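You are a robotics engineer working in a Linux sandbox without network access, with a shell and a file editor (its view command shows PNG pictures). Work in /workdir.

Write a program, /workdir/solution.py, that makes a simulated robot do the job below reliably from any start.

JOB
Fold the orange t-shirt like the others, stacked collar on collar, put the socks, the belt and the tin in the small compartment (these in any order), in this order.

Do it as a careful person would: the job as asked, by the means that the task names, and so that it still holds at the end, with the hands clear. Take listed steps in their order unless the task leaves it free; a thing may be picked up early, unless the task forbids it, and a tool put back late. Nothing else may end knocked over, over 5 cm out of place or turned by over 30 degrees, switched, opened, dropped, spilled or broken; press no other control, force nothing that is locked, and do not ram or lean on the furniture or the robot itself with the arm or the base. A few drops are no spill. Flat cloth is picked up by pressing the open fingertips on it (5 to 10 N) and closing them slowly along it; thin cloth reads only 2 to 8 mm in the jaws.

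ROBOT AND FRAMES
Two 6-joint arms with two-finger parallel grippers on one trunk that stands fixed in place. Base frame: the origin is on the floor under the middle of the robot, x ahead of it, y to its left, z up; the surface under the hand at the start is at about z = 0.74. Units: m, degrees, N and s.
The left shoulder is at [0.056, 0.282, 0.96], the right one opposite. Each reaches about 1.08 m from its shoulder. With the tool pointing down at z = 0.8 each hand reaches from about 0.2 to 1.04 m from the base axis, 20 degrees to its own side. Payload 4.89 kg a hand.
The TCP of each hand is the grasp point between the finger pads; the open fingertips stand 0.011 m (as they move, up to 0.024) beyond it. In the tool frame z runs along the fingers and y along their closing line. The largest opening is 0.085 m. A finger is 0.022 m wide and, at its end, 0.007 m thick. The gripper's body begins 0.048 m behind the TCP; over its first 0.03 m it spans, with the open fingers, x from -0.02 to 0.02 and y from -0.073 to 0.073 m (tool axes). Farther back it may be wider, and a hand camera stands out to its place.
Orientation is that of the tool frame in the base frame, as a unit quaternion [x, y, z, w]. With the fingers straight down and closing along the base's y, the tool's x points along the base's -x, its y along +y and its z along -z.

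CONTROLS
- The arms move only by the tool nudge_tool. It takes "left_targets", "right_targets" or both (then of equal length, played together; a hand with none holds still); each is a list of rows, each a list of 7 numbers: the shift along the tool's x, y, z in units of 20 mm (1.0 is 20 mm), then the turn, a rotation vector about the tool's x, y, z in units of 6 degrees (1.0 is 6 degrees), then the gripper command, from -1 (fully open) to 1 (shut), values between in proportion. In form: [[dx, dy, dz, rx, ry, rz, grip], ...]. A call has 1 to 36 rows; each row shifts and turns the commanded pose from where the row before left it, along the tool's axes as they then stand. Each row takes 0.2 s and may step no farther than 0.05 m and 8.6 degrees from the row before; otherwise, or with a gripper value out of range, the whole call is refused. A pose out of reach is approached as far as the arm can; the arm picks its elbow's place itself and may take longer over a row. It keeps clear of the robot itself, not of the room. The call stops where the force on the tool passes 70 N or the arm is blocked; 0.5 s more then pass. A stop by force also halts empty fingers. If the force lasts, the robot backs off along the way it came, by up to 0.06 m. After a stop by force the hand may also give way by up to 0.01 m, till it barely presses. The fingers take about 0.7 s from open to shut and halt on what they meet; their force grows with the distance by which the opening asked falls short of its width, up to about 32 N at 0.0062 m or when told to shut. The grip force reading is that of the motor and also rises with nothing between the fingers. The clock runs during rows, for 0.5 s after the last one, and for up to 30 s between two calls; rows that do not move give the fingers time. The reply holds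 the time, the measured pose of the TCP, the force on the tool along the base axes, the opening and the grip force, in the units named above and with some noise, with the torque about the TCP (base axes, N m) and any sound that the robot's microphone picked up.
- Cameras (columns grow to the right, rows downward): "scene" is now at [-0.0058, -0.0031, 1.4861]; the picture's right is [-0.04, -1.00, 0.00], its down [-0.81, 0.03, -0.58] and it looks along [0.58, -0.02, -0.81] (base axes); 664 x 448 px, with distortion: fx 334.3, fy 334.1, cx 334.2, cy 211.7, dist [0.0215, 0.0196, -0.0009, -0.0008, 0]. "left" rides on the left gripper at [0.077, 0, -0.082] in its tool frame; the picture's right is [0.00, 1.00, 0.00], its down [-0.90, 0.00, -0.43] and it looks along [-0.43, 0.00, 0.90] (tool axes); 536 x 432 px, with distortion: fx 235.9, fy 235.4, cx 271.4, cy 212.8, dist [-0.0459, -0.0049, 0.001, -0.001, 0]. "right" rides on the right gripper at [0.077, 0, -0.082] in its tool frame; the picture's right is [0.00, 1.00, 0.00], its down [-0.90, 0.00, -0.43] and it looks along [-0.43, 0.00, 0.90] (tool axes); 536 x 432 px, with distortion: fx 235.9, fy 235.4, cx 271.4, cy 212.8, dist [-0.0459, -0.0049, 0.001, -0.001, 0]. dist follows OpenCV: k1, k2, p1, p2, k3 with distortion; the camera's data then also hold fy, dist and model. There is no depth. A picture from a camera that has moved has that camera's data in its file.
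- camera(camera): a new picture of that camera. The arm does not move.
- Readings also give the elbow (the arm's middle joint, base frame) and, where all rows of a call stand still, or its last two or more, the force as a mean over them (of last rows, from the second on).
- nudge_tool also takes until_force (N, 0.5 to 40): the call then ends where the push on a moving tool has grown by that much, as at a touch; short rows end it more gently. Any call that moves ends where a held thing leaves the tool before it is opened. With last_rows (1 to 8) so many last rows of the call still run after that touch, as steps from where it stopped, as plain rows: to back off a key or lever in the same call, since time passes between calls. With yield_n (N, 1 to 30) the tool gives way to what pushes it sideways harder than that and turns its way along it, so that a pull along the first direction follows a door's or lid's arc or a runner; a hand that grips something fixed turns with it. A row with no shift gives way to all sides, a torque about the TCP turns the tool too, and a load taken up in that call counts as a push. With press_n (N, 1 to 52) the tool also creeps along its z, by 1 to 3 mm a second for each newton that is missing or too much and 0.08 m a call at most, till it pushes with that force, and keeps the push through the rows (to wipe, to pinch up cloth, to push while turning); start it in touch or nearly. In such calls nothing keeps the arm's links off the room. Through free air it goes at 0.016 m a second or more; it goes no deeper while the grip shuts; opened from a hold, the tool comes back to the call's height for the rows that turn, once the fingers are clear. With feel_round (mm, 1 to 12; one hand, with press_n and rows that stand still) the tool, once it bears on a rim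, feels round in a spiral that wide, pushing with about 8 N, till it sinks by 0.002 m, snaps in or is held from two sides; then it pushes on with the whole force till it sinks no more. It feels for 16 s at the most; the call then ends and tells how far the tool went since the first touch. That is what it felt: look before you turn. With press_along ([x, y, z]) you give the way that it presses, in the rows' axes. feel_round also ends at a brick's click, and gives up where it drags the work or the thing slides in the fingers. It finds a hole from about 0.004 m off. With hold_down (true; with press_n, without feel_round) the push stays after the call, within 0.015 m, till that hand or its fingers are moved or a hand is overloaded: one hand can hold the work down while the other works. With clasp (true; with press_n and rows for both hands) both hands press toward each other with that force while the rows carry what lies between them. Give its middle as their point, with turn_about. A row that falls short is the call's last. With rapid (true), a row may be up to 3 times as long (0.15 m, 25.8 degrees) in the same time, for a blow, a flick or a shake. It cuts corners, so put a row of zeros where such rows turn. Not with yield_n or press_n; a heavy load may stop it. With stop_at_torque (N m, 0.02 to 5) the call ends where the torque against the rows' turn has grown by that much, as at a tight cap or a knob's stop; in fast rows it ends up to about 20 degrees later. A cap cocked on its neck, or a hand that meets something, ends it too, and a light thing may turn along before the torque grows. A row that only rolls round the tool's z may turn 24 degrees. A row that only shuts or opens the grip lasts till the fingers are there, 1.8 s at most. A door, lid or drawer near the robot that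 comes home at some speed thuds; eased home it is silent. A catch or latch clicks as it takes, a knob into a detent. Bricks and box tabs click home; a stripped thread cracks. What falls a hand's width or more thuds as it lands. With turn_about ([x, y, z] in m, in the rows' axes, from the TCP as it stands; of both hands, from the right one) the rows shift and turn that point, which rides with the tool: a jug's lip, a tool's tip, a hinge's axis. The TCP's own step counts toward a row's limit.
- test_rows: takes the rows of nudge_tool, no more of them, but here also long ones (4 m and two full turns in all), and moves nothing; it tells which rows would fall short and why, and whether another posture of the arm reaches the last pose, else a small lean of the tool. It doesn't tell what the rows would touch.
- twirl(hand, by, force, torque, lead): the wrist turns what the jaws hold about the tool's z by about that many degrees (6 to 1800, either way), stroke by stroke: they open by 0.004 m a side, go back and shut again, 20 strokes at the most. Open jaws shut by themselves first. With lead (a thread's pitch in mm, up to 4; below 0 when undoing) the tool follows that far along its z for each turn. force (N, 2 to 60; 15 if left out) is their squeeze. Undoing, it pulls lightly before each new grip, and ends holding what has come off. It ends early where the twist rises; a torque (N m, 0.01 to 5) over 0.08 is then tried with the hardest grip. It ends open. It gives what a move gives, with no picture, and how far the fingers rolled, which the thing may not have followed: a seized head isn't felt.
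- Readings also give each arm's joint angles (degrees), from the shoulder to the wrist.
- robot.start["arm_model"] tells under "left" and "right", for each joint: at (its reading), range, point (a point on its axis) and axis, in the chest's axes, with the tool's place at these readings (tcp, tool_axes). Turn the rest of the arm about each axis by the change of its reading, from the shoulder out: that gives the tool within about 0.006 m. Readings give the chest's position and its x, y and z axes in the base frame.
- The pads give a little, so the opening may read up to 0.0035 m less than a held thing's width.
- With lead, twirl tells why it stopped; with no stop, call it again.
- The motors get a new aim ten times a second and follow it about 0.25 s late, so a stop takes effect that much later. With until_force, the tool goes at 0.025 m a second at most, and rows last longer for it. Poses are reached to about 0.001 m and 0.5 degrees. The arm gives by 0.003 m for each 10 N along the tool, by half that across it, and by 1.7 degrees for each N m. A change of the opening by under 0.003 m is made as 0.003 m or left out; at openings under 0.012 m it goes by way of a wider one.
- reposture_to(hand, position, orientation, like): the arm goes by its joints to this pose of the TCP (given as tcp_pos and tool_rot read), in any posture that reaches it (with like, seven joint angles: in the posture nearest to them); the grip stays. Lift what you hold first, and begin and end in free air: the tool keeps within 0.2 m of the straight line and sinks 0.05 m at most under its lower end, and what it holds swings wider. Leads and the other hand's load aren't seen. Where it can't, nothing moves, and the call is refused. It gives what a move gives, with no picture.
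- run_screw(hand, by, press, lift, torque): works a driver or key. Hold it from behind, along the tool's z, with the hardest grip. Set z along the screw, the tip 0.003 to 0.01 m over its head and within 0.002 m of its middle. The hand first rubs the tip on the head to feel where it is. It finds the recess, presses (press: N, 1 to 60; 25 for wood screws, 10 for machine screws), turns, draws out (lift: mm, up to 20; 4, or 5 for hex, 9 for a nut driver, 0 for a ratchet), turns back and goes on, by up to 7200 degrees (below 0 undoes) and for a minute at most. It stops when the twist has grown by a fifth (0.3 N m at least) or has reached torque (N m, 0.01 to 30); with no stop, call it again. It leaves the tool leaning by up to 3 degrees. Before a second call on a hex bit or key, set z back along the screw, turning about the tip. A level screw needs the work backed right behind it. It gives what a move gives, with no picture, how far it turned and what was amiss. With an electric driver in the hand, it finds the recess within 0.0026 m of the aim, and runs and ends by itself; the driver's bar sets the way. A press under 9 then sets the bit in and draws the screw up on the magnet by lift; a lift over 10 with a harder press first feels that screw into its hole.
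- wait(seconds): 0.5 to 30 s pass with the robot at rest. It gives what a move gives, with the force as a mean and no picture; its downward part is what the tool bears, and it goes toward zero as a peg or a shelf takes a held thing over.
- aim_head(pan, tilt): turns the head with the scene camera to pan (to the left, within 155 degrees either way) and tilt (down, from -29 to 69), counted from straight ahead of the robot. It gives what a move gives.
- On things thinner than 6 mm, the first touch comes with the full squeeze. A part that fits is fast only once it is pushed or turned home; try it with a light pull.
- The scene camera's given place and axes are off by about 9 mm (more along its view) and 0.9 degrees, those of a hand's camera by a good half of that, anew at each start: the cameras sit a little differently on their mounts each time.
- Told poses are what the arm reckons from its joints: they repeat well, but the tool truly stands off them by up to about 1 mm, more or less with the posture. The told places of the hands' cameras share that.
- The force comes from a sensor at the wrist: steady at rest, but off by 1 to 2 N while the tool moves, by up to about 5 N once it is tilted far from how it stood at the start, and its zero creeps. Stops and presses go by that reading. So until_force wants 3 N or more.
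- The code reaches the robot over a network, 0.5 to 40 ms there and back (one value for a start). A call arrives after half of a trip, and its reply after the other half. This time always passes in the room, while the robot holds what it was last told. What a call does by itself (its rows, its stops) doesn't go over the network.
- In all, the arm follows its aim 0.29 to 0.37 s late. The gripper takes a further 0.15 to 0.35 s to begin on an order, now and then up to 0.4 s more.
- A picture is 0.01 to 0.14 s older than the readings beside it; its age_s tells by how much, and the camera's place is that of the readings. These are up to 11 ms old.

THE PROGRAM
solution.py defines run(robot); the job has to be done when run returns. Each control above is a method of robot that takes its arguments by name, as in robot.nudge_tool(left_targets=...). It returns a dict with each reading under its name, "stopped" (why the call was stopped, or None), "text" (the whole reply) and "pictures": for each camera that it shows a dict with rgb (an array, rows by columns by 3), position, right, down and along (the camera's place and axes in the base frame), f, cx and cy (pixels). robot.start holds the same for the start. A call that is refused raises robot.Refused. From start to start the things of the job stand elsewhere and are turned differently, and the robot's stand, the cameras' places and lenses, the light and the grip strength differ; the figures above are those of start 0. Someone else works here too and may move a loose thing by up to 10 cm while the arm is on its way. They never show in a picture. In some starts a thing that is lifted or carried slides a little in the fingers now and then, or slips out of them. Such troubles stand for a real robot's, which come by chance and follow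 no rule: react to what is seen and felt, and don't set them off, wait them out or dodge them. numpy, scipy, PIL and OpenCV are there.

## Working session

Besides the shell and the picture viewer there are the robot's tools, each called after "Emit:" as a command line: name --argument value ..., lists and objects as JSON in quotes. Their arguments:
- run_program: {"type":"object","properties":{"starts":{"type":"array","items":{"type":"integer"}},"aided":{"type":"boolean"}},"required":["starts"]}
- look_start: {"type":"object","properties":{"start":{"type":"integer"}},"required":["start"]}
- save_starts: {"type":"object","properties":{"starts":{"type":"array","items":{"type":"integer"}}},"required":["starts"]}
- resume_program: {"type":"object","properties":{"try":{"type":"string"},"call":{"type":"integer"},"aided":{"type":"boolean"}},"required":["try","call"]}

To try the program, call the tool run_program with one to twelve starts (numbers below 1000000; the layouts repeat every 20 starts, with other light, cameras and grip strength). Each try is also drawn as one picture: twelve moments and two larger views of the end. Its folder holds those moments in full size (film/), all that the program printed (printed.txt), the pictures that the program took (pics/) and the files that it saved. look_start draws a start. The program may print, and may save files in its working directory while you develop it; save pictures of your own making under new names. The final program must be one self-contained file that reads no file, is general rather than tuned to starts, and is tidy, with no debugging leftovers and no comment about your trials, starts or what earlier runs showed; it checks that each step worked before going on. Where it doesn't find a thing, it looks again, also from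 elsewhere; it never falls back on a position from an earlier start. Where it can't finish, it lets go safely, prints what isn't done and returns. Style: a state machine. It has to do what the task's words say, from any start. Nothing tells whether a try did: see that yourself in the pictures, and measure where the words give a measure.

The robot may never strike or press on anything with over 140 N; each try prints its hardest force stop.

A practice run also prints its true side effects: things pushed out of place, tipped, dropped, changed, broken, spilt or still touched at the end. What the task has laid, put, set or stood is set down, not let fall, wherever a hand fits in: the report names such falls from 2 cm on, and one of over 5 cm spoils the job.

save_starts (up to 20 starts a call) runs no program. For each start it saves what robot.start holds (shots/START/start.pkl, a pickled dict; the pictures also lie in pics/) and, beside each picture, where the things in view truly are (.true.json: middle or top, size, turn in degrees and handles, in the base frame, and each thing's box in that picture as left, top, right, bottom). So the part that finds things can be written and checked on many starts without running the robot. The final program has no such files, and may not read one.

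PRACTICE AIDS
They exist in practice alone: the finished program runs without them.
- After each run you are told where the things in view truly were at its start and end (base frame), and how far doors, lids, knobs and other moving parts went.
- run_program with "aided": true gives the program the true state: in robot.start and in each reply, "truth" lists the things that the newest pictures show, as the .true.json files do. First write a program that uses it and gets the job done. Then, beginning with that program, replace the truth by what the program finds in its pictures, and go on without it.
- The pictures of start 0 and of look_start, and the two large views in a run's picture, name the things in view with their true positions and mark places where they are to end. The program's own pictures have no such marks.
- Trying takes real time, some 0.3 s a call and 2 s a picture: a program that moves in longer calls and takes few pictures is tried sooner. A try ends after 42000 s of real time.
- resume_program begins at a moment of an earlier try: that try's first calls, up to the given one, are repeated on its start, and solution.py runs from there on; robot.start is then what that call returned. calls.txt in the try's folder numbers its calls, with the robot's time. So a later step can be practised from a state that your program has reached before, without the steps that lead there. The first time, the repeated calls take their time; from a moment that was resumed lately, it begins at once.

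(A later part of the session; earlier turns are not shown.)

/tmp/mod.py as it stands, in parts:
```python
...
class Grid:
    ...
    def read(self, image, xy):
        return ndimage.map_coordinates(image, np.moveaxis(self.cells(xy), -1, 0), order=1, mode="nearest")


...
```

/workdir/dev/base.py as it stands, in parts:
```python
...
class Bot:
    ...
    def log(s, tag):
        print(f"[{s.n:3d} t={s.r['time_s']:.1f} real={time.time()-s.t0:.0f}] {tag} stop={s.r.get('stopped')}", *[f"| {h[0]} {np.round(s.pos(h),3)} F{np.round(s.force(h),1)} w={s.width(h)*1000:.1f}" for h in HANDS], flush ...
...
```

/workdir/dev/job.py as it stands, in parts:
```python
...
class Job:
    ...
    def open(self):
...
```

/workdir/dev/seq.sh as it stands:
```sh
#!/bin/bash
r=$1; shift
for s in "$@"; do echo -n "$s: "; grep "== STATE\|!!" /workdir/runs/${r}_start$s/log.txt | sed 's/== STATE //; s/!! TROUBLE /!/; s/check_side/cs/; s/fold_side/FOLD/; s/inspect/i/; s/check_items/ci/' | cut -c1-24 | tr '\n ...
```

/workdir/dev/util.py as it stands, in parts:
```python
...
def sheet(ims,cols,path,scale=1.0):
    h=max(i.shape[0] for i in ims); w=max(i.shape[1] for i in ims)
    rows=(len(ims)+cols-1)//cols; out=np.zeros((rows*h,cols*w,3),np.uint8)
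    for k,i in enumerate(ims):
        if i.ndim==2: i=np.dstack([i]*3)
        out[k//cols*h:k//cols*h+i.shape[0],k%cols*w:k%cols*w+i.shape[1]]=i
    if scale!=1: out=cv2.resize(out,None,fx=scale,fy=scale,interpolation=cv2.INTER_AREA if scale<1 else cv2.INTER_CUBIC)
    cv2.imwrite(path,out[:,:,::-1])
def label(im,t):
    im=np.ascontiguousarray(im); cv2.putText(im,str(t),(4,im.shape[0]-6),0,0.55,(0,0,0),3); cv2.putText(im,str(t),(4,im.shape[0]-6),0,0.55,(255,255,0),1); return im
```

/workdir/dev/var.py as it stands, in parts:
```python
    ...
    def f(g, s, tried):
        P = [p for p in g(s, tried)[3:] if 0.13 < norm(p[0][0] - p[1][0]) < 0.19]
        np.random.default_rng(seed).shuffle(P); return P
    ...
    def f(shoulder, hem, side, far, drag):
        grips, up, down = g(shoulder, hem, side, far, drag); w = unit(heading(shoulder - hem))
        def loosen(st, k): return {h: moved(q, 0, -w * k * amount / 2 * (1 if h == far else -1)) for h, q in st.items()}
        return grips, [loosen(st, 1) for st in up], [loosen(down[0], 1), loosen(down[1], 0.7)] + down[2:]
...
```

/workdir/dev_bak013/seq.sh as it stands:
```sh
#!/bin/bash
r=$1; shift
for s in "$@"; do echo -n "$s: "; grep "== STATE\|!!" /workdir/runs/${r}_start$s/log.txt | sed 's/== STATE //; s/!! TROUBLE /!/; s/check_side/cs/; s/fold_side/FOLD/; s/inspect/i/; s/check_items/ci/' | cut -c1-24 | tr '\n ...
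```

Emit:
run_program --starts '[21,22,29,24,26,32,23,37,38,39,30,35]' --aided true

```text
start 21: the program ran to its end; ended at 315 s after 166 calls; force stops 0; side effects: none; picture: runs/014_start21/film.png
truly, at the start (base frame, m): orange t-shirt middle [0.576, 0.026, 0.774], its own corners (two of the hem, then the upper outer ends) [[0.656, 0.034, 0.742], [0.584, 0.022, 0.741], [0.527, 0.123, 0.741], [0.631, -0.05, 0.741]], the middle of its top edge [0.489, 0.05, 0.748], 20% lying open; socks middle [0.84, 0.276, 0.759], turned 93.0 degrees; small compartment top [0.701, 0.279, 0.744], turned -102.0 degrees; belt middle [0.836, 0.35, 0.756], turned 93.0 degrees; tin middle [0.833, 0.424, 0.754], turned 93.0 degrees; pressing basket middle [0.878, -0.328, 0.79], turned 8.0 degrees
truly, at the end (base frame, m): orange t-shirt middle [0.52, 0.319, 0.8], its own corners (two of the hem, then the upper outer ends) [[0.603, 0.348, 0.799], [0.593, 0.247, 0.792], [0.574, 0.332, 0.807], [0.547, 0.381, 0.816]], the middle of its top edge [0.631, 0.304, 0.787], 27% lying open; socks middle [0.703, 0.28, 0.759], turned 169.0 degrees; small compartment top [0.701, 0.279, 0.744], turned -102.0 degrees; belt middle [0.692, 0.211, 0.756], turned 122.0 degrees; tin middle [0.717, 0.352, 0.754], turned 91.0 degrees; folded t-shirt middle [0.531, 0.314, 0.775], turned -101.0 degrees; folded t-shirt middle [0.532, 0.308, 0.754], turned -102.0 degrees; gift box middle [0.569, 0.307, 0.758], turned -102.0 degrees
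Done.

start 22: the program ran to its end; ended at 257 s after 142 calls; force stops 0; side effects: none; picture: runs/014_start22/film.png
truly, at the start (base frame, m): orange t-shirt middle [0.584, -0.057, 0.774], its own corners (two of the hem, then the upper outer ends) [[0.504, -0.065, 0.742], [0.576, -0.053, 0.741], [0.633, -0.154, 0.741], [0.529, 0.019, 0.741]], the middle of its top edge [0.671, -0.08, 0.748], 19% lying open; socks middle [0.835, 0.117, 0.759], turned 87.0 degrees; small compartment top [0.712, 0.336, 0.744], turned -80.0 degrees; belt middle [0.838, 0.191, 0.756], turned 87.0 degrees; tin middle [0.842, 0.264, 0.754], turned 87.0 degrees; pressing basket middle [0.695, -0.357, 0.79], turned 16.0 degrees; folded t-shirt middle [0.541, 0.304, 0.775], turned -79.0 degrees; folded t-shirt middle [0.545, 0.311, 0.754], turned -80.0 degrees; gift box middle [0.579, 0.312, 0.758], turned -80.0 degrees
truly, at the end (base frame, m): orange t-shirt middle [0.524, 0.301, 0.802], its own corners (two of the hem, then the upper outer ends) [[0.597, 0.353, 0.79], [0.593, 0.281, 0.796], [0.574, 0.347, 0.805], [0.564, 0.335, 0.811]], the middle of its top edge [0.637, 0.32, 0.787], 27% lying open; socks middle [0.712, 0.339, 0.759], turned 9.0 degrees; small compartment top [0.712, 0.336, 0.744], turned -80.0 degrees; belt middle [0.728, 0.268, 0.756], turned 66.0 degrees; tin middle [0.701, 0.411, 0.754], turned 83.0 degrees; folded t-shirt middle [0.541, 0.304, 0.775], turned -79.0 degrees; folded t-shirt middle [0.545, 0.311, 0.754], turned -80.0 degrees; gift box middle [0.579, 0.312, 0.758], turned -80.0 degrees; pressing basket middle [0.695, -0.357, 0.79], turned 16.0 degrees
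Done.

start 29: the program ran to its end; ended at 327 s after 186 calls; force stops 0; side effects: none; picture: runs/014_start29/film.png
truly, at the start (base frame, m): orange t-shirt middle [0.426, -0.024, 0.774], its own corners (two of the hem, then the upper outer ends) [[0.506, -0.016, 0.742], [0.434, -0.028, 0.741], [0.377, 0.073, 0.741], [0.481, -0.1, 0.741]], the middle of its top edge [0.339, 0.0, 0.748], 20% lying open; socks middle [0.673, 0.376, 0.759], turned -91.0 degrees; small compartment top [0.547, 0.284, 0.744], turned -87.0 degrees; belt middle [0.672, 0.302, 0.756], turned -91.0 degrees; tin middle [0.671, 0.228, 0.754], turned -91.0 degrees; extras tray middle [0.672, 0.302, 0.744], turned -91.0 degrees; pressing basket middle [0.675, -0.31, 0.79], turned -26.0 degrees; gift box middle [0.412, 0.278, 0.758], turned -87.0 degrees; folded t-shirt middle [0.374, 0.275, 0.775], turned -87.0 degrees; folded t-shirt middle [0.378, 0.278, 0.754], turned -88.0 degrees
truly, at the end (base frame, m): orange t-shirt middle [0.418, -0.356, 0.749], its own corners (two of the hem, then the upper outer ends) [[0.26, -0.542, 0.75], [0.207, -0.25, 0.752], [0.478, -0.129, 0.748], [0.444, -0.513, 0.758]], the middle of its top edge [0.452, -0.323, 0.746], 65% lying open; socks middle [0.673, 0.376, 0.759], turned -91.0 degrees; small compartment top [0.547, 0.285, 0.744], turned -88.0 degrees; belt middle [0.672, 0.302, 0.756], turned -91.0 degrees; tin middle [0.671, 0.228, 0.754], turned -91.0 degrees; folded t-shirt middle [0.374, 0.278, 0.775], turned -88.0 degrees; gift box middle [0.412, 0.281, 0.758], turned -88.0 degrees; folded t-shirt middle [0.378, 0.28, 0.754], turned -89.0 degrees; pressing basket middle [0.675, -0.31, 0.79], turned -26.0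 degrees; extras tray middle [0.672, 0.302, 0.744], turned -91.0 degrees
Giving up at SPREAD: the hands cannot get at the shirt.
Not done: the shirt does not lie neatly folded on the pile; not in the small compartment: the socks; not in the small compartment: the belt; not in the small compartment: the tin.

start 24: the program ran to its end; ended at 327 s after 157 calls; force stops 0; side effects: none; picture: runs/014_start24/film.png
truly, at the start (base frame, m): orange t-shirt middle [0.526, -0.024, 0.774], its own corners (two of the hem, then the upper outer ends) [[0.606, -0.016, 0.742], [0.534, -0.028, 0.741], [0.477, 0.073, 0.741], [0.581, -0.1, 0.741]], the middle of its top edge [0.439, 0.0, 0.748], 20% lying open; socks middle [0.798, 0.436, 0.759], turned -97.0 degrees; small compartment top [0.641, 0.336, 0.744], turned -85.0 degrees; belt middle [0.789, 0.363, 0.756], turned -97.0 degrees; tin middle [0.779, 0.289, 0.754], turned -97.0 degrees; folded t-shirt middle [0.468, 0.32, 0.775], turned -85.0 degrees; gift box middle [0.506, 0.324, 0.758], turned -85.0 degrees; folded t-shirt middle [0.472, 0.324, 0.754], turned -86.0 degrees; pressing basket middle [0.732, -0.31, 0.79], turned 0.0 degrees; extras tray middle [0.789, 0.363, 0.744], turned -97.0 degrees
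truly, at the end (base frame, m): orange t-shirt middle [0.658, 0.046, 0.755], its own corners (two of the hem, then the upper outer ends) [[0.494, 0.037, 0.754], [0.468, -0.001, 0.751], [0.703, 0.075, 0.741], [0.783, 0.061, 0.751]], the middle of its top edge [0.85, 0.036, 0.745], 43% lying open; socks middle [0.798, 0.436, 0.759], turned -97.0 degrees; small compartment top [0.641, 0.336, 0.744], turned -85.0 degrees; belt middle [0.789, 0.363, 0.756], turned -97.0 degrees; tin middle [0.779, 0.289, 0.754], turned -97.0 degrees; folded t-shirt middle [0.468, 0.32, 0.775], turned -85.0 degrees; folded t-shirt middle [0.472, 0.324, 0.754], turned -86.0 degrees; gift box middle [0.506, 0.324, 0.758], turned -85.0 degrees; pressing basket middle [0.732, -0.31, 0.79], turned 0.0 degrees
Not done: the shirt does not lie neatly folded on the pile; not in the small compartment: the socks; not in the small compartment: the belt; not in the small compartment: the tin.

start 26: the program ran to its end; ended at 330 s after 184 calls; force stops 0; side effects: none; picture: runs/014_start26/film.png
truly, at the start (base frame, m): orange t-shirt middle [0.434, -0.007, 0.774], its own corners (two of the hem, then the upper outer ends) [[0.354, -0.014, 0.742], [0.426, -0.003, 0.741], [0.483, -0.104, 0.741], [0.379, 0.069, 0.741]], the middle of its top edge [0.521, -0.03, 0.748], 19% lying open; socks middle [0.671, 0.373, 0.759], turned -85.0 degrees; small compartment top [0.562, 0.308, 0.744], turned -91.0 degrees; belt middle [0.678, 0.299, 0.756], turned -85.0 degrees; tin middle [0.683, 0.225, 0.754], turned -85.0 degrees; extras tray middle [0.677, 0.299, 0.744], turned -85.0 degrees; pressing basket middle [0.679, -0.334, 0.79], turned 23.0 degrees; gift box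 middle [0.427, 0.31, 0.758], turned -91.0 degrees; folded t-shirt middle [0.389, 0.31, 0.775], turned -90.0 degrees; folded t-shirt middle [0.391, 0.31, 0.754], turned -91.0 degrees
truly, at the end (base frame, m): orange t-shirt middle [0.353, -0.287, 0.766], its own corners (two of the hem, then the upper outer ends) [[0.453, -0.303, 0.741], [0.412, -0.329, 0.745], [0.227, -0.301, 0.743], [0.493, -0.336, 0.762]], the middle of its top edge [0.293, -0.342, 0.796], 22% lying open; socks middle [0.671, 0.373, 0.759], turned -85.0 degrees; small compartment top [0.562, 0.308, 0.744], turned -91.0 degrees; belt middle [0.678, 0.299, 0.756], turned -85.0 degrees; tin middle [0.683, 0.225, 0.754], turned -85.0 degrees; folded t-shirt middle [0.389, 0.31, 0.775], turned -90.0 degrees; folded t-shirt middle [0.391, 0.31, 0.754], turned -91.0 degrees; gift box middle [0.427, 0.31, 0.758], turned -91.0 degrees; pressing basket middle [0.679, -0.334, 0.79], turned 23.0 degrees; extras tray middle [0.677, 0.299, 0.744], turned -85.0 degrees
Giving up at INSPECT: an arm fell short.
Not done: not in the small compartment: the socks; not in the small compartment: the belt; not in the small compartment: the tin.

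start 32: the program ran to its end; ended at 331 s after 161 calls; force stops 0; side effects: none; picture: runs/014_start32/film.png
truly, at the start (base frame, m): orange t-shirt middle [0.426, 0.026, 0.774], its own corners (two of the hem, then the upper outer ends) [[0.506, 0.034, 0.742], [0.434, 0.022, 0.741], [0.377, 0.123, 0.741], [0.481, -0.05, 0.741]], the middle of its top edge [0.339, 0.05, 0.748], 20% lying open; socks middle [0.678, 0.413, 0.759], turned -104.0 degrees; small compartment top [0.537, 0.368, 0.744], turned -91.0 degrees; belt middle [0.661, 0.341, 0.756], turned -104.0 degrees; tin middle [0.644, 0.269, 0.754], turned -104.0 degrees; pressing basket middle [0.529, -0.315, 0.79], turned -15.0 degrees; extras tray middle [0.661, 0.341, 0.744], turned -104.0 degrees; folded t-shirt middle [0.364, 0.371, 0.775], turned -91.0 degrees; gift box middle [0.402, 0.371, 0.758], turned -91.0 degrees; folded t-shirt middle [0.366, 0.37, 0.754], turned -92.0 degrees
truly, at the end (base frame, m): orange t-shirt middle [0.455, -0.019, 0.751], its own corners (two of the hem, then the upper outer ends) [[0.246, 0.054, 0.742], [0.287, -0.156, 0.751], [0.566, -0.003, 0.76], [0.55, 0.138, 0.747]], the middle of its top edge [0.558, -0.048, 0.753], 64% lying open; socks middle [0.678, 0.409, 0.759], turned -103.0 degrees; small compartment top [0.537, 0.368, 0.744], turned -91.0 degrees; belt middle [0.662, 0.337, 0.756], turned -103.0 degrees; tin middle [0.645, 0.264, 0.754], turned -103.0 degrees; pressing basket middle [0.529, -0.315, 0.79], turned -15.0 degrees; folded t-shirt middle [0.363, 0.37, 0.775], turned -91.0 degrees; gift box middle [0.402, 0.371, 0.758], turned -91.0 degrees; folded t-shirt middle [0.366, 0.37, 0.754], turned -92.0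 degrees; extras tray middle [0.661, 0.344, 0.744], turned -102.0 degrees
Not done: not in the small compartment: the socks; not in the small compartment: the belt; not in the small compartment: the tin.

start 23: the program ran to its end; ended at 202 s after 119 calls; force stops 0; side effects: none; picture: runs/014_start23/film.png
truly, at the start (base frame, m): orange t-shirt middle [0.434, -0.057, 0.774], its own corners (two of the hem, then the upper outer ends) [[0.354, -0.064, 0.742], [0.426, -0.053, 0.741], [0.483, -0.154, 0.741], [0.379, 0.019, 0.741]], the middle of its top edge [0.521, -0.08, 0.748], 19% lying open; socks middle [0.683, 0.214, 0.759], turned 84.0 degrees; small compartment top [0.559, 0.38, 0.744], turned -81.0 degrees; belt middle [0.69, 0.288, 0.756], turned 84.0 degrees; tin middle [0.698, 0.361, 0.754], turned 84.0 degrees; folded t-shirt middle [0.388, 0.353, 0.775], turned -81.0 degrees; gift box middle [0.425, 0.36, 0.758], turned -81.0 degrees; folded t-shirt middle [0.391, 0.36, 0.754], turned -82.0 degrees; extras tray middle [0.69, 0.288, 0.744], turned 84.0 degrees; pressing basket middle [0.728, -0.361, 0.79], turned -12.0 degrees
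truly, at the end (base frame, m): orange t-shirt middle [0.377, 0.355, 0.801], its own corners (two of the hem, then the upper outer ends) [[0.453, 0.414, 0.79], [0.456, 0.322, 0.798], [0.423, 0.413, 0.805], [0.425, 0.341, 0.801]], the middle of its top edge [0.491, 0.369, 0.787], 27% lying open; socks middle [0.557, 0.381, 0.759], turned 9.0 degrees; small compartment top [0.559, 0.38, 0.744], turned -81.0 degrees; belt middle [0.572, 0.311, 0.756], turned 68.0 degrees; tin middle [0.548, 0.454, 0.754], turned 79.0 degrees; folded t-shirt middle [0.388, 0.353, 0.775], turned -81.0 degrees; folded t-shirt middle [0.391, 0.36, 0.754], turned -82.0 degrees; gift box middle [0.425, 0.36, 0.758], turned -81.0 degrees; extras tray middle [0.69, 0.288, 0.744], turned 84.0 degrees; pressing basket middle [0.728, -0.361, 0.79], turned -12.0 degrees
truly, parts that move: tagging gun trigger slides from 0 (shut) to 14 (open) mm: -0 at the start, -0 to -0 on the way, -0 at the end
Done.

start 37: the program ran to its end; ended at 200 s after 119 calls; force stops 0; side effects: none; picture: runs/014_start37/film.png
truly, at the start (base frame, m): orange t-shirt middle [0.526, -0.074, 0.774], its own corners (two of the hem, then the upper outer ends) [[0.606, -0.066, 0.742], [0.534, -0.078, 0.741], [0.477, 0.023, 0.741], [0.581, -0.15, 0.741]], the middle of its top edge [0.438, -0.05, 0.748], 20% lying open; socks middle [0.848, 0.244, 0.759], turned -125.0 degrees; small compartment top [0.644, 0.303, 0.744], turned -89.0 degrees; belt middle [0.807, 0.183, 0.756], turned -125.0 degrees; tin middle [0.764, 0.122, 0.754], turned -125.0 degrees; folded t-shirt middle [0.471, 0.297, 0.775], turned -88.0 degrees; gift box middle [0.509, 0.299, 0.758], turned -89.0 degrees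; pressing basket middle [0.667, -0.37, 0.79], turned 8.0 degrees; extras tray middle [0.806, 0.183, 0.744], turned -125.0 degrees; folded t-shirt middle [0.475, 0.299, 0.754], turned -89.0 degrees
truly, at the end (base frame, m): orange t-shirt middle [0.46, 0.297, 0.803], its own corners (two of the hem, then the upper outer ends) [[0.549, 0.343, 0.81], [0.513, 0.28, 0.792], [0.516, 0.322, 0.808], [0.463, 0.349, 0.811]], the middle of its top edge [0.569, 0.3, 0.787], 26% lying open; socks middle [0.647, 0.304, 0.759], turned -178.0 degrees; small compartment top [0.644, 0.303, 0.744], turned -89.0 degrees; belt middle [0.643, 0.376, 0.756], turned -122.0 degrees; tin middle [0.648, 0.231, 0.754], turned -130.0 degrees; folded t-shirt middle [0.471, 0.297, 0.775], turned -88.0 degrees; folded t-shirt middle [0.475, 0.299, 0.754], turned -89.0 degrees; gift box middle [0.509, 0.299, 0.758], turned -89.0 degrees; pressing basket middle [0.667, -0.37, 0.79], turned 8.0 degrees
Done.

start 38: the program ran to its end; ended at 206 s after 115 calls; force stops 0; side effects: none; picture: runs/014_start38/film.png
truly, at the start (base frame, m): orange t-shirt middle [0.484, -0.007, 0.774], its own corners (two of the hem, then the upper outer ends) [[0.404, -0.014, 0.742], [0.476, -0.003, 0.741], [0.533, -0.104, 0.741], [0.429, 0.069, 0.741]], the middle of its top edge [0.571, -0.03, 0.748], 19% lying open; socks middle [0.724, 0.315, 0.759], turned -63.0 degrees; small compartment top [0.581, 0.258, 0.744], turned -89.0 degrees; belt middle [0.757, 0.249, 0.756], turned -63.0 degrees; tin middle [0.79, 0.182, 0.754], turned -63.0 degrees; pressing basket middle [0.62, -0.355, 0.79], turned -18.0 degrees; extras tray middle [0.757, 0.249, 0.744], turned -63.0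 degrees; gift box middle [0.445, 0.255, 0.758], turned -89.0 degrees; folded t-shirt middle [0.407, 0.254, 0.775], turned -89.0 degrees; folded t-shirt middle [0.411, 0.255, 0.754], turned -90.0 degrees
truly, at the end (base frame, m): orange t-shirt middle [0.394, 0.263, 0.8], its own corners (two of the hem, then the upper outer ends) [[0.48, 0.331, 0.792], [0.465, 0.211, 0.798], [0.447, 0.301, 0.801], [0.47, 0.259, 0.792]], the middle of its top edge [0.505, 0.264, 0.787], 28% lying open; socks middle [0.582, 0.258, 0.759], turned 1.0 degrees; small compartment top [0.581, 0.258, 0.744], turned -89.0 degrees; belt middle [0.579, 0.328, 0.756], turned -49.0 degrees; tin middle [0.584, 0.184, 0.754], turned -57.0 degrees; folded t-shirt middle [0.407, 0.254, 0.775], turned -89.0 degrees; folded t-shirt middle [0.411, 0.255, 0.754], turned -90.0 degrees; gift box middle [0.445, 0.255, 0.758], turned -89.0 degrees; pressing basket middle [0.618, -0.358, 0.79], turned -17.0 degrees
Done.

start 39: the program ran to its end; ended at 209 s after 115 calls; force stops 0; side effects: none; picture: runs/014_start39/film.png
truly, at the start (base frame, m): orange t-shirt middle [0.476, -0.074, 0.774], its own corners (two of the hem, then the upper outer ends) [[0.556, -0.066, 0.742], [0.484, -0.078, 0.741], [0.427, 0.023, 0.741], [0.531, -0.15, 0.741]], the middle of its top edge [0.388, -0.05, 0.748], 20% lying open; socks middle [0.71, 0.325, 0.759], turned -92.0 degrees; small compartment top [0.601, 0.313, 0.744], turned -94.0 degrees; belt middle [0.708, 0.251, 0.756], turned -92.0 degrees; tin middle [0.705, 0.177, 0.754], turned -92.0 degrees; extras tray middle [0.708, 0.251, 0.744], turned -92.0 degrees; folded t-shirt middle [0.427, 0.323, 0.775], turned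 -93.0 degrees; gift box middle [0.465, 0.321, 0.758], turned -94.0 degrees; pressing basket middle [0.603, -0.385, 0.79], turned 3.0 degrees; folded t-shirt middle [0.429, 0.321, 0.754], turned -94.0 degrees
truly, at the end (base frame, m): orange t-shirt middle [0.417, 0.328, 0.799], its own corners (two of the hem, then the upper outer ends) [[0.511, 0.375, 0.791], [0.495, 0.294, 0.795], [0.482, 0.361, 0.803], [0.419, 0.334, 0.807]], the middle of its top edge [0.529, 0.319, 0.787], 28% lying open; socks middle [0.601, 0.315, 0.759], turned -3.0 degrees; small compartment top [0.601, 0.313, 0.744], turned -94.0 degrees; belt middle [0.596, 0.242, 0.756], turned -62.0 degrees; tin middle [0.6, 0.386, 0.754], turned -81.0 degrees; folded t-shirt middle [0.427, 0.323, 0.775], turned -93.0 degrees; folded t-shirt middle [0.429, 0.321, 0.754], turned -94.0 degrees; gift box middle [0.465, 0.321, 0.758], turned -94.0 degrees; pressing basket middle [0.603, -0.385, 0.79], turned 3.0 degrees; extras tray middle [0.708, 0.251, 0.744], turned -92.0 degrees
Done.

start 30: the program ran to its end; ended at 212 s after 119 calls; force stops 0; side effects: none; picture: runs/014_start30/film.png
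truly, at the start (base frame, m): orange t-shirt middle [0.434, 0.093, 0.774], its own corners (two of the hem, then the upper outer ends) [[0.354, 0.086, 0.742], [0.426, 0.097, 0.741], [0.483, -0.004, 0.741], [0.379, 0.169, 0.741]], the middle of its top edge [0.522, 0.07, 0.748], 19% lying open; socks middle [0.737, 0.274, 0.759], turned -180.0 degrees; small compartment top [0.55, 0.526, 0.744], turned -82.0 degrees; belt middle [0.663, 0.273, 0.756], turned -180.0 degrees; tin middle [0.589, 0.273, 0.754], turned -180.0 degrees; pressing basket middle [0.575, -0.264, 0.79], turned 17.0 degrees; extras tray middle [0.663, 0.273, 0.744], turned -180.0 degrees; folded t-shirt middle [0.378, 0.5, 0.775], turned -81.0 degrees; gift box middle [0.416, 0.506, 0.758], turned -82.0 degrees; folded t-shirt middle [0.382, 0.507, 0.754], turned -82.0 degrees
truly, at the end (base frame, m): orange t-shirt middle [0.376, 0.508, 0.802], its own corners (two of the hem, then the upper outer ends) [[0.441, 0.58, 0.79], [0.444, 0.482, 0.794], [0.444, 0.528, 0.789], [0.428, 0.548, 0.801]], the middle of its top edge [0.489, 0.515, 0.787], 27% lying open; socks middle [0.55, 0.529, 0.759], turned -171.0 degrees; small compartment top [0.55, 0.529, 0.744], turned -81.0 degrees; belt middle [0.541, 0.602, 0.756], turned 174.0 degrees; tin middle [0.562, 0.457, 0.754], turned -177.0 degrees; pressing basket middle [0.575, -0.264, 0.79], turned 17.0 degrees; folded t-shirt middle [0.379, 0.501, 0.775], turned -81.0 degrees; folded t-shirt middle [0.383, 0.508, 0.754], turned -82.0 degrees; gift box middle [0.416, 0.508, 0.758], turned -81.0 degrees; extras tray middle [0.663, 0.273, 0.744], turned -180.0 degrees
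Done.

start 35: the program ran to its end; ended at 416 s after 251 calls; force stops 0; side effects: none; picture: runs/014_start35/film.png
truly, at the start (base frame, m): orange t-shirt middle [0.426, 0.076, 0.774], its own corners (two of the hem, then the upper outer ends) [[0.506, 0.084, 0.742], [0.434, 0.072, 0.741], [0.377, 0.173, 0.741], [0.481, 0.0, 0.741]], the middle of its top edge [0.339, 0.1, 0.748], 20% lying open; socks middle [0.737, 0.464, 0.759], turned -114.0 degrees; small compartment top [0.548, 0.526, 0.744], turned -82.0 degrees; belt middle [0.708, 0.396, 0.756], turned -114.0 degrees; tin middle [0.677, 0.328, 0.754], turned -114.0 degrees; extras tray middle [0.707, 0.396, 0.744], turned -114.0 degrees; folded t-shirt middle [0.376, 0.502, 0.775], turned -82.0 degrees; pressing basket middle [0.723, -0.287, 0.79], turned -13.0 degrees; gift box middle [0.414, 0.508, 0.758], turned -82.0 degrees; folded t-shirt middle [0.38, 0.509, 0.754], turned -83.0 degrees
truly, at the end (base frame, m): orange t-shirt middle [0.381, 0.5, 0.798], its own corners (two of the hem, then the upper outer ends) [[0.456, 0.554, 0.789], [0.459, 0.477, 0.79], [0.444, 0.538, 0.802], [0.431, 0.491, 0.812]], the middle of its top edge [0.488, 0.519, 0.787], 28% lying open; socks middle [0.72, 0.467, 0.761], turned -119.0 degrees; small compartment top [0.61, 0.534, 0.744], turned -82.0 degrees; belt middle [0.703, 0.399, 0.756], turned -111.0 degrees; tin middle [0.676, 0.33, 0.754], turned -110.0 degrees; folded t-shirt middle [0.446, 0.508, 0.775], turned -82.0 degrees; folded t-shirt middle [0.447, 0.515, 0.754], turned -82.0 degrees; gift box middle [0.476, 0.514, 0.758], turned -82.0 degrees; pressing basket middle [0.723, -0.287, 0.79], turned -13.0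 degrees; extras tray middle [0.701, 0.399, 0.744], turned -110.0 degrees
Giving up at FETCH: the socks met the rim.
Not done: not in the small compartment: the socks; not in the small compartment: the belt; not in the small compartment: the tin.
```

```bash
cd /workdir/dev; ./seq.sh 014 21 22 29 24 26 32 23 37 38 39 30 35 | cut -c1-420; awk '/== STATE stack/{f=1} f' ../runs/014_start35/log.txt | grep -v "camera\|TRUTH orange" | head -42 | cut -c1-235; grep -n "TRUTH gift" ../runs/014_start35/log.txt
```

```text
21: survey open i spread i spread i open i spread i spread i FOLD cs FOLD cs stack check_stack ci fetch ci fetch ci fetch ci finish 
22: survey open !an arm fell short i open i spread i FOLD cs FOLD cs stack check_stack ci fetch ci fetch ci fetch ci finish 
29: survey open i open i spread !an arm fell short i spread !an arm fell short i spread !an arm fell short i spread i spread i FOLD cs FOLD cs FOLD cs open i open i spread i spread !the hands cannot get at i spread !the hands cannot get at i spread !the hands cannot get at i spread !the hands cannot get at i spread !the hands cannot get at i spread !the hands cannot get at i finish 
24: survey open i spread i spread i FOLD cs open i open i spread i spread i spread i FOLD cs FOLD cs FOLD timeout finish 
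26: survey open i spread i FOLD cs FOLD cs stack check_stack unstack i open i open !an arm fell short i open !an arm fell short i open !an arm fell short i open !an arm fell short i open i spread !an arm fell short i !an arm fell short i !an arm fell short i !an arm fell short i !an arm fell short i !an arm fell short i !an arm fell short i !an arm fell short i !an arm fell short i !an arm fell short i !an arm fell s
32: survey open i spread i FOLD cs FOLD cs stack check_stack unstack i open i open i spread !an arm fell short i open i spread !the hands cannot get at i spread timeout finish 
23: survey open i spread i FOLD cs FOLD cs stack check_stack ci fetch ci fetch ci fetch ci finish 
37: survey open i spread i FOLD cs FOLD cs stack check_stack ci fetch ci fetch ci fetch ci finish 
38: survey open i spread i FOLD cs FOLD cs stack check_stack ci fetch ci fetch ci fetch ci finish 
39: survey open i spread i FOLD cs FOLD cs stack check_stack ci fetch ci fetch ci fetch ci finish 
30: survey open i spread i FOLD cs FOLD cs stack check_stack ci fetch ci fetch ci fetch ci finish 
35: survey open i spread i FOLD cs FOLD cs stack check_stack ci fetch !the socks met the rim ci fetch !the socks met the rim ci fetch !the socks met the rim ci fetch !the socks met the rim ci fetch !the socks met the rim ci fetch !the socks met the rim ci fetch !the socks met the rim ci fetch !the socks met the rim ci fetch !the socks met the rim ci fetch !the socks met the rim ci fetch !the socks met the rim ci fetc
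== STATE stack
[ 62] t=118.3 real=3441 n=7 ['rapid'] stop=None m=0.231 | l [0.621 0.528 0.999] [ 0. -0. -0.] F[-0.3 -0.9 -0.3] w=85.1 | r [ 0.449 -0.3    1.059] [-0.  0. -0.] F[0.  0.6 0.6] w=84.8
  > track (0.1s): True 0.40 [0.584 0.533] 8.1
[ 64] t=121.3 real=3454 n=8 ['rapid'] stop=None m=0.019 | l [0.465 0.116 0.839] [-65.   1.  -2.] F[-0.2  0.1  0.1] w=85.1 | r [ 0.523 -0.008  0.841] [115.  -1.   3.] F[-0.2 -0.1  0.3] w=84.8
  > still_at (0.0s): 0.83
  > still_at (0.0s): 0.84
[ 67] t=123.0 real=3488 n=5 [] stop=None m=0.021 | l [0.467 0.115 0.749] [-66.   1.  -3.] F[-0.2 -0.4  1.2] w=70.4 | r [ 0.523 -0.009  0.749] [115.  -1.   3.] F[0.  0.3 0.6] w=70.1
[ 68] t=127.1 real=3758 n=4 ['press_n'] stop=None m=0.020 | l [0.467 0.114 0.744] [-65.   2.  -3.] F[-0.7 -1.6  7.5] w=7.2 | r [ 0.524 -0.008  0.745] [115.  -1.   2.] F[0.  0.7 6.5] w=6.7
[ 69] t=132.8 real=4032 n=21 [] stop=None m=0.018 | l [0.503 0.587 1.008] [-81.   0.  -2.] F[ 0.1 -2.  -0.2] w=6.7 | r [0.526 0.454 1.004] [98. 13. 26.] F[-0.1  2.8 -1.2] w=6.7
[ 73] t=136.0 real=4226 n=12 [] stop=None m=0.012 | l [0.288 0.559 0.796] [-82. -32.  -7.] F[-8.8 -1.  32.7] w=6.1 | r [0.307 0.424 0.796] [ 98. -25.   5.] F[-5.8 -1.2 19.6] w=6.4
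[ 74] t=138.6 real=4366 n=9 [] stop=None m=0.019 | l [0.434 0.579 0.877] [-82.   1.  -3.] F[-0.1  0.   0.1] w=30.1 | r [0.454 0.443 0.873] [98.  8. 11.] F[-0.5  0.9  0. ] w=28.5
== STATE check_stack
[ 75] t=141.6 real=4374 n=11 ['rapid'] stop=None m=0.146 | l [0.367 0.543 1.05 ] [-82.  -0.   0.] F[0.8 0.2 0.3] w=84.8 | r [ 0.45  -0.3    1.058] [0. 0. 1.] F[0.  0.9 0.2] w=85.1
   TRUTH gift box {'centre': [0.477, 0.514, 0.758], 'yaw': -82.0, 'tilt': 0}
[ 77] t=144.9 real=4385 n=12 ['rapid'] stop=None m=0.172 | l [0.379 0.459 1.05 ] [98.  0. -0.] F[ 0.4  0.7 -0.6] w=84.8 | r [ 0.451 -0.301  1.061] [-0. -0. -0.] F[-0.7  0.8  0.3] w=85.1
  > check_stack (0.3s): State.CHECK_ITEMS misfit(min,max,size) [ 0.02  -0.009  0.008 -0.    -0.012  0.008]
== STATE check_items
[ 79] t=147.1 real=4393 n=7 ['rapid'] stop=None m=0.232 | l [0.625 0.527 1.   ] [-0. -0.  0.] F[0.3 0.1 0.1] w=84.8 | r [ 0.45  -0.3    1.061] [-0. -0.  0.] F[-0.5  0.4  0.7] w=85.1
  > track (0.1s): True 0.29 [0.555 0.527] 7.6
  > find_items (0.0s): {'belt': '[0.704 0.396] 0.049x0.032 94', 'tin': '[0.677 0.329] 0.044x0.040 125'}
== STATE fetch
[ 81] t=148.8 real=4399 n=3 ['rapid'] stop=None m=0.117 | l [0.816 0.465 0.962] [0. 0. 0.] F[-0.6 -0.7 -0.2] w=84.8 | r [ 0.449 -0.3    1.06 ] [ 0.  0. -0.] F[-0.6  0.5  0.1] w=85.1
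  > find_items (0.0s): {'socks': '[0.735 0.465] 0.055x0.034 156', 'belt': '[0.707 0.396] 0.045x0.042 72', 'tin': '[0.675 0.33 ] 0.042x0.040 67'}
[ 83] t=150.5 real=4405 n=5 ['rapid'] stop=None m=0.068 | l [0.735 0.466 0.838] [66.  0.  0.] F[ 0.9 -0.3  0.7] w=84.8 | r [ 0.45 -0.3   1.06] [ 0.  0. -0.] F[-0.4  0.7  0.2] w=85.1
  > find_items (0.0s): {'socks': '[0.736 0.466] 0.054x0.039 159', 'belt': '[0.708 0.397] 0.044x0.043 55'}
[ 85] t=151.6 real=4410 n=2 [] stop=None m=0.009 | l [0.734 0.465 0.779] [66. -0.  0.] F[ 0.1 -0.9  0. ] w=78.7 | r [ 0.45 -0.3   1.06] [ 0.  0. -0.] F[-0.3  0.3  0.3] w=85.1
[ 86] t=153.5 real=4415 n=1 ['until_force'] stop=None m=-0.011 | l [0.735 0.465 0.748] [66.  0. -0.] F[-0.1  0.3  0.7] w=78.7 | r [ 0.45 -0.3   1.06] [ 0.  0. -0.] F[-0.2  0.3  0.5] w=85.1
[ 87] t=155.3 real=4422 n=1 [] stop=None m=-0.011 | l [0.735 0.465 0.748] [66.  0. -0.] F[ 0.2 -0.3  0.1] w=56.0 | r [ 0.45 -0.3   1.06] [ 0.  0. -0.] F[-0.1  0.4  0.4] w=85.1
[ 88] t=158.2 real=4432 n=11 [] stop=None m=0.022 | l [0.519 0.522 0.792] [7. 0. 0.] F[ 0.4 -0.4  0.5] w=56.0 | r [ 0.45 -0.3   1.06] [ 0.  0. -0.] F[0.1 0.6 0.3] w=85.1
[ 89] t=159.2 real=4456 n=2 ['until_force'] stop=stopped in row 1 (left hand): the force on the tool changed by as much as was asked; the commanded pose now lies on the row's line, as far along as the tool got m=0.019 | l [0.519 0.522 
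[ 90] t=161.9 real=4472 n=10 [] stop=None m=0.021 | l [0.735 0.466 0.791] [66. -0. -0.] F[ 0.   0.2 -0.2] w=56.0 | r [ 0.45 -0.3   1.06] [ 0.  0. -0.] F[0.  0.7 0.1] w=85.1
!! TROUBLE the socks met the rim
[ 91] t=164.3 real=4480 n=1 ['until_force'] stop=None m=-0.011 | l [0.735 0.466 0.748] [66.  0.  0.] F[ 0.2 -0.1  0.6] w=56.0 | r [ 0.45 -0.3   1.06] [ 0.  0. -0.] F[ 0.1  0.6 -0.2] w=85.1
[ 92] t=166.3 real=4487 n=5 [] stop=None m=0.063 | l [0.735 0.466 0.833] [66.  0. -0.] F[0.4 0.7 0.2] w=68.0 | r [ 0.45 -0.3   1.06] [ 0.  0. -0.] F[0.1 0.8 0.4] w=85.1
== STATE check_items
[ 93] t=168.0 real=4492 n=5 ['rapid'] stop=None m=0.230 | l [0.597 0.521 1.001] [-0. -0.  0.] F[ 0.3  0.  -0.3] w=84.8 | r [ 0.45  -0.299  1.06 ] [-0. -0.  0.] F[0.  0.5 0.6] w=85.1
   TRUTH socks {'centre': [0.735, 0.466, 0.759], 'yaw': -115.0, 'tilt': 0}
  > track (0.1s): True 0.28 [0.555 0.527] 7.6
  > find_items (0.1s): {'belt': '[0.703 0.394] 0.048x0.034 95', 'tin': '[0.676 0.328] 0.044x0.040 133'}
== STATE fetch
[ 95] t=169.9 real=4499 n=4 ['rapid'] stop=None m=0.121 | l [0.812 0.466 0.96 ] [-0.  0.  0.] F[ 0.2 -0.5  0.3] w=84.8 | r [ 0.45  -0.301  1.06 ] [0. 0. 0.] F[-0.5  0.7  0.2] w=85.1
  > find_items (0.0s): {'socks': '[0.733 0.467] 0.054x0.033 155', 'belt': '[0.707 0.397] 0.045x0.042 81', 'tin': '[0.675 0.33 ] 0.042x0.040 73'}
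18:   TRUTH gift box {'centre': [0.414, 0.508, 0.758], 'yaw': -82.0, 'tilt': 0}
126:   TRUTH gift box {'centre': [0.477, 0.514, 0.758], 'yaw': -82.0, 'tilt': 0}
372:   TRUTH gift box {'centre': [0.476, 0.514, 0.758], 'yaw': -82.0, 'tilt': 0}
```

```bash
cd /workdir/dev; sed -n '112,128p' ../runs/014_start35/log.txt | cut -c1-150; ls ../runs/014_start35/pics/*.png | sed 's/.*\///' | tr '\n' ' ' | cut -c1-700; echo; ls ../runs/014_start35/film; python3 - <<'EOF'
import cv2,glob,numpy as np
from util import sheet,label
fs=sorted(glob.glob('/workdir/runs/014_start35/pics/*.png'))
L=open('/workdir/runs/014_start35/log.txt').read().splitlines()
cams=[l for l in L if '] camera' in l]; fs=[f for f in fs if not f.split('/')[-1].startswith('000')]
idx={int(l[1:4]):f for l,f in zip(cams,fs)}
ims=[cv2.resize(cv2.imread(idx[k]),(536,432))[:,:,::-1].copy() for k in (63,65,70,71,72,76)]
sheet([label(i,str(k)) for i,k in zip(ims,(63,65,70,71,72,76))],3,'/tmp/a.png')
EOF
```

```text
[ 68] t=127.1 real=3758 n=4 ['press_n'] stop=None m=0.020 | l [0.467 0.114 0.744] [-65.   2.  -3.] F[-0.7 -1.6  7.5] w=7.2 | r [ 0.524 -0.008  0.745] 
[ 69] t=132.8 real=4032 n=21 [] stop=None m=0.018 | l [0.503 0.587 1.008] [-81.   0.  -2.] F[ 0.1 -2.  -0.2] w=6.7 | r [0.526 0.454 1.004] [98. 13. 26
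[ 70] camera left
   TRUTH orange t-shirt {'centre': [0.519, 0.517, 0.928], 'corners': [[0.523, 0.432, 1.012], [0.574, 0.423, 0.839], [0.551, 0.602, 0.84], [0.464, 0.58
[ 71] camera right
   TRUTH orange t-shirt {'centre': [0.519, 0.517, 0.928], 'corners': [[0.523, 0.432, 1.012], [0.574, 0.423, 0.839], [0.551, 0.602, 0.84], [0.464, 0.58
[ 72] camera scene
   TRUTH orange t-shirt {'centre': [0.519, 0.517, 0.928], 'corners': [[0.523, 0.432, 1.012], [0.574, 0.423, 0.839], [0.55, 0.602, 0.84], [0.464, 0.586
[ 73] t=136.0 real=4226 n=12 [] stop=None m=0.012 | l [0.288 0.559 0.796] [-82. -32.  -7.] F[-8.8 -1.  32.7] w=6.1 | r [0.307 0.424 0.796] [ 98. -25. 
[ 74] t=138.6 real=4366 n=9 [] stop=None m=0.019 | l [0.434 0.579 0.877] [-82.   1.  -3.] F[-0.1  0.   0.1] w=30.1 | r [0.454 0.443 0.873] [98.  8. 11
== STATE check_stack
[ 75] t=141.6 real=4374 n=11 ['rapid'] stop=None m=0.146 | l [0.367 0.543 1.05 ] [-82.  -0.   0.] F[0.8 0.2 0.3] w=84.8 | r [ 0.45  -0.3    1.058] [0.
[ 76] camera left
   TRUTH orange t-shirt {'centre': [0.38, 0.5, 0.798], 'corners': [[0.3, 0.406, 0.787], [0.493, 0.413, 0.799], [0.467, 0.605, 0.795], [0.276, 0.564, 0
   TRUTH gift box {'centre': [0.477, 0.514, 0.758], 'yaw': -82.0, 'tilt': 0}
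[ 77] t=144.9 real=4385 n=12 ['rapid'] stop=None m=0.172 | l [0.379 0.459 1.05 ] [98.  0. -0.] F[ 0.4  0.7 -0.6] w=84.8 | r [ 0.451 -0.301  1.061] [-0
[ 78] camera left
000_left.png 000_right.png 000_scene.png 002_left.png 003_right.png 006_left.png 007_right.png 009_left.png 010_right.png 013_left.png 014_right.png 016_left.png 019_left.png 020_right.png 026_scene.png 032_left.png 033_right.png 036_left.png 037_right.png 047_left.png 048_right.png 051_left.png 052_right.png 061_left.png 062_right.png 065_left.png 066_right.png 075_left.png 076_right.png 079_left.png 081_left.png 082_right.png 087_left.png 088_right.png 089_scene.png 094_left.png 096_left.png 098_left.png 100_left.png 103_left.png 115_left.png 117_left.png 119_left.png 131_left.png 133_left.png 135_left.png 147_left.png 149_left.png 151_left.png 163_left.png 165_left.png 167_left.png 178_le

00_0s.png
01_31s.png
02_54s.png
03_77s.png
04_106s.png
05_127s.png
06_159s.png
07_188s.png
08_237s.png
09_293s.png
10_344s.png
11_416s.png
```

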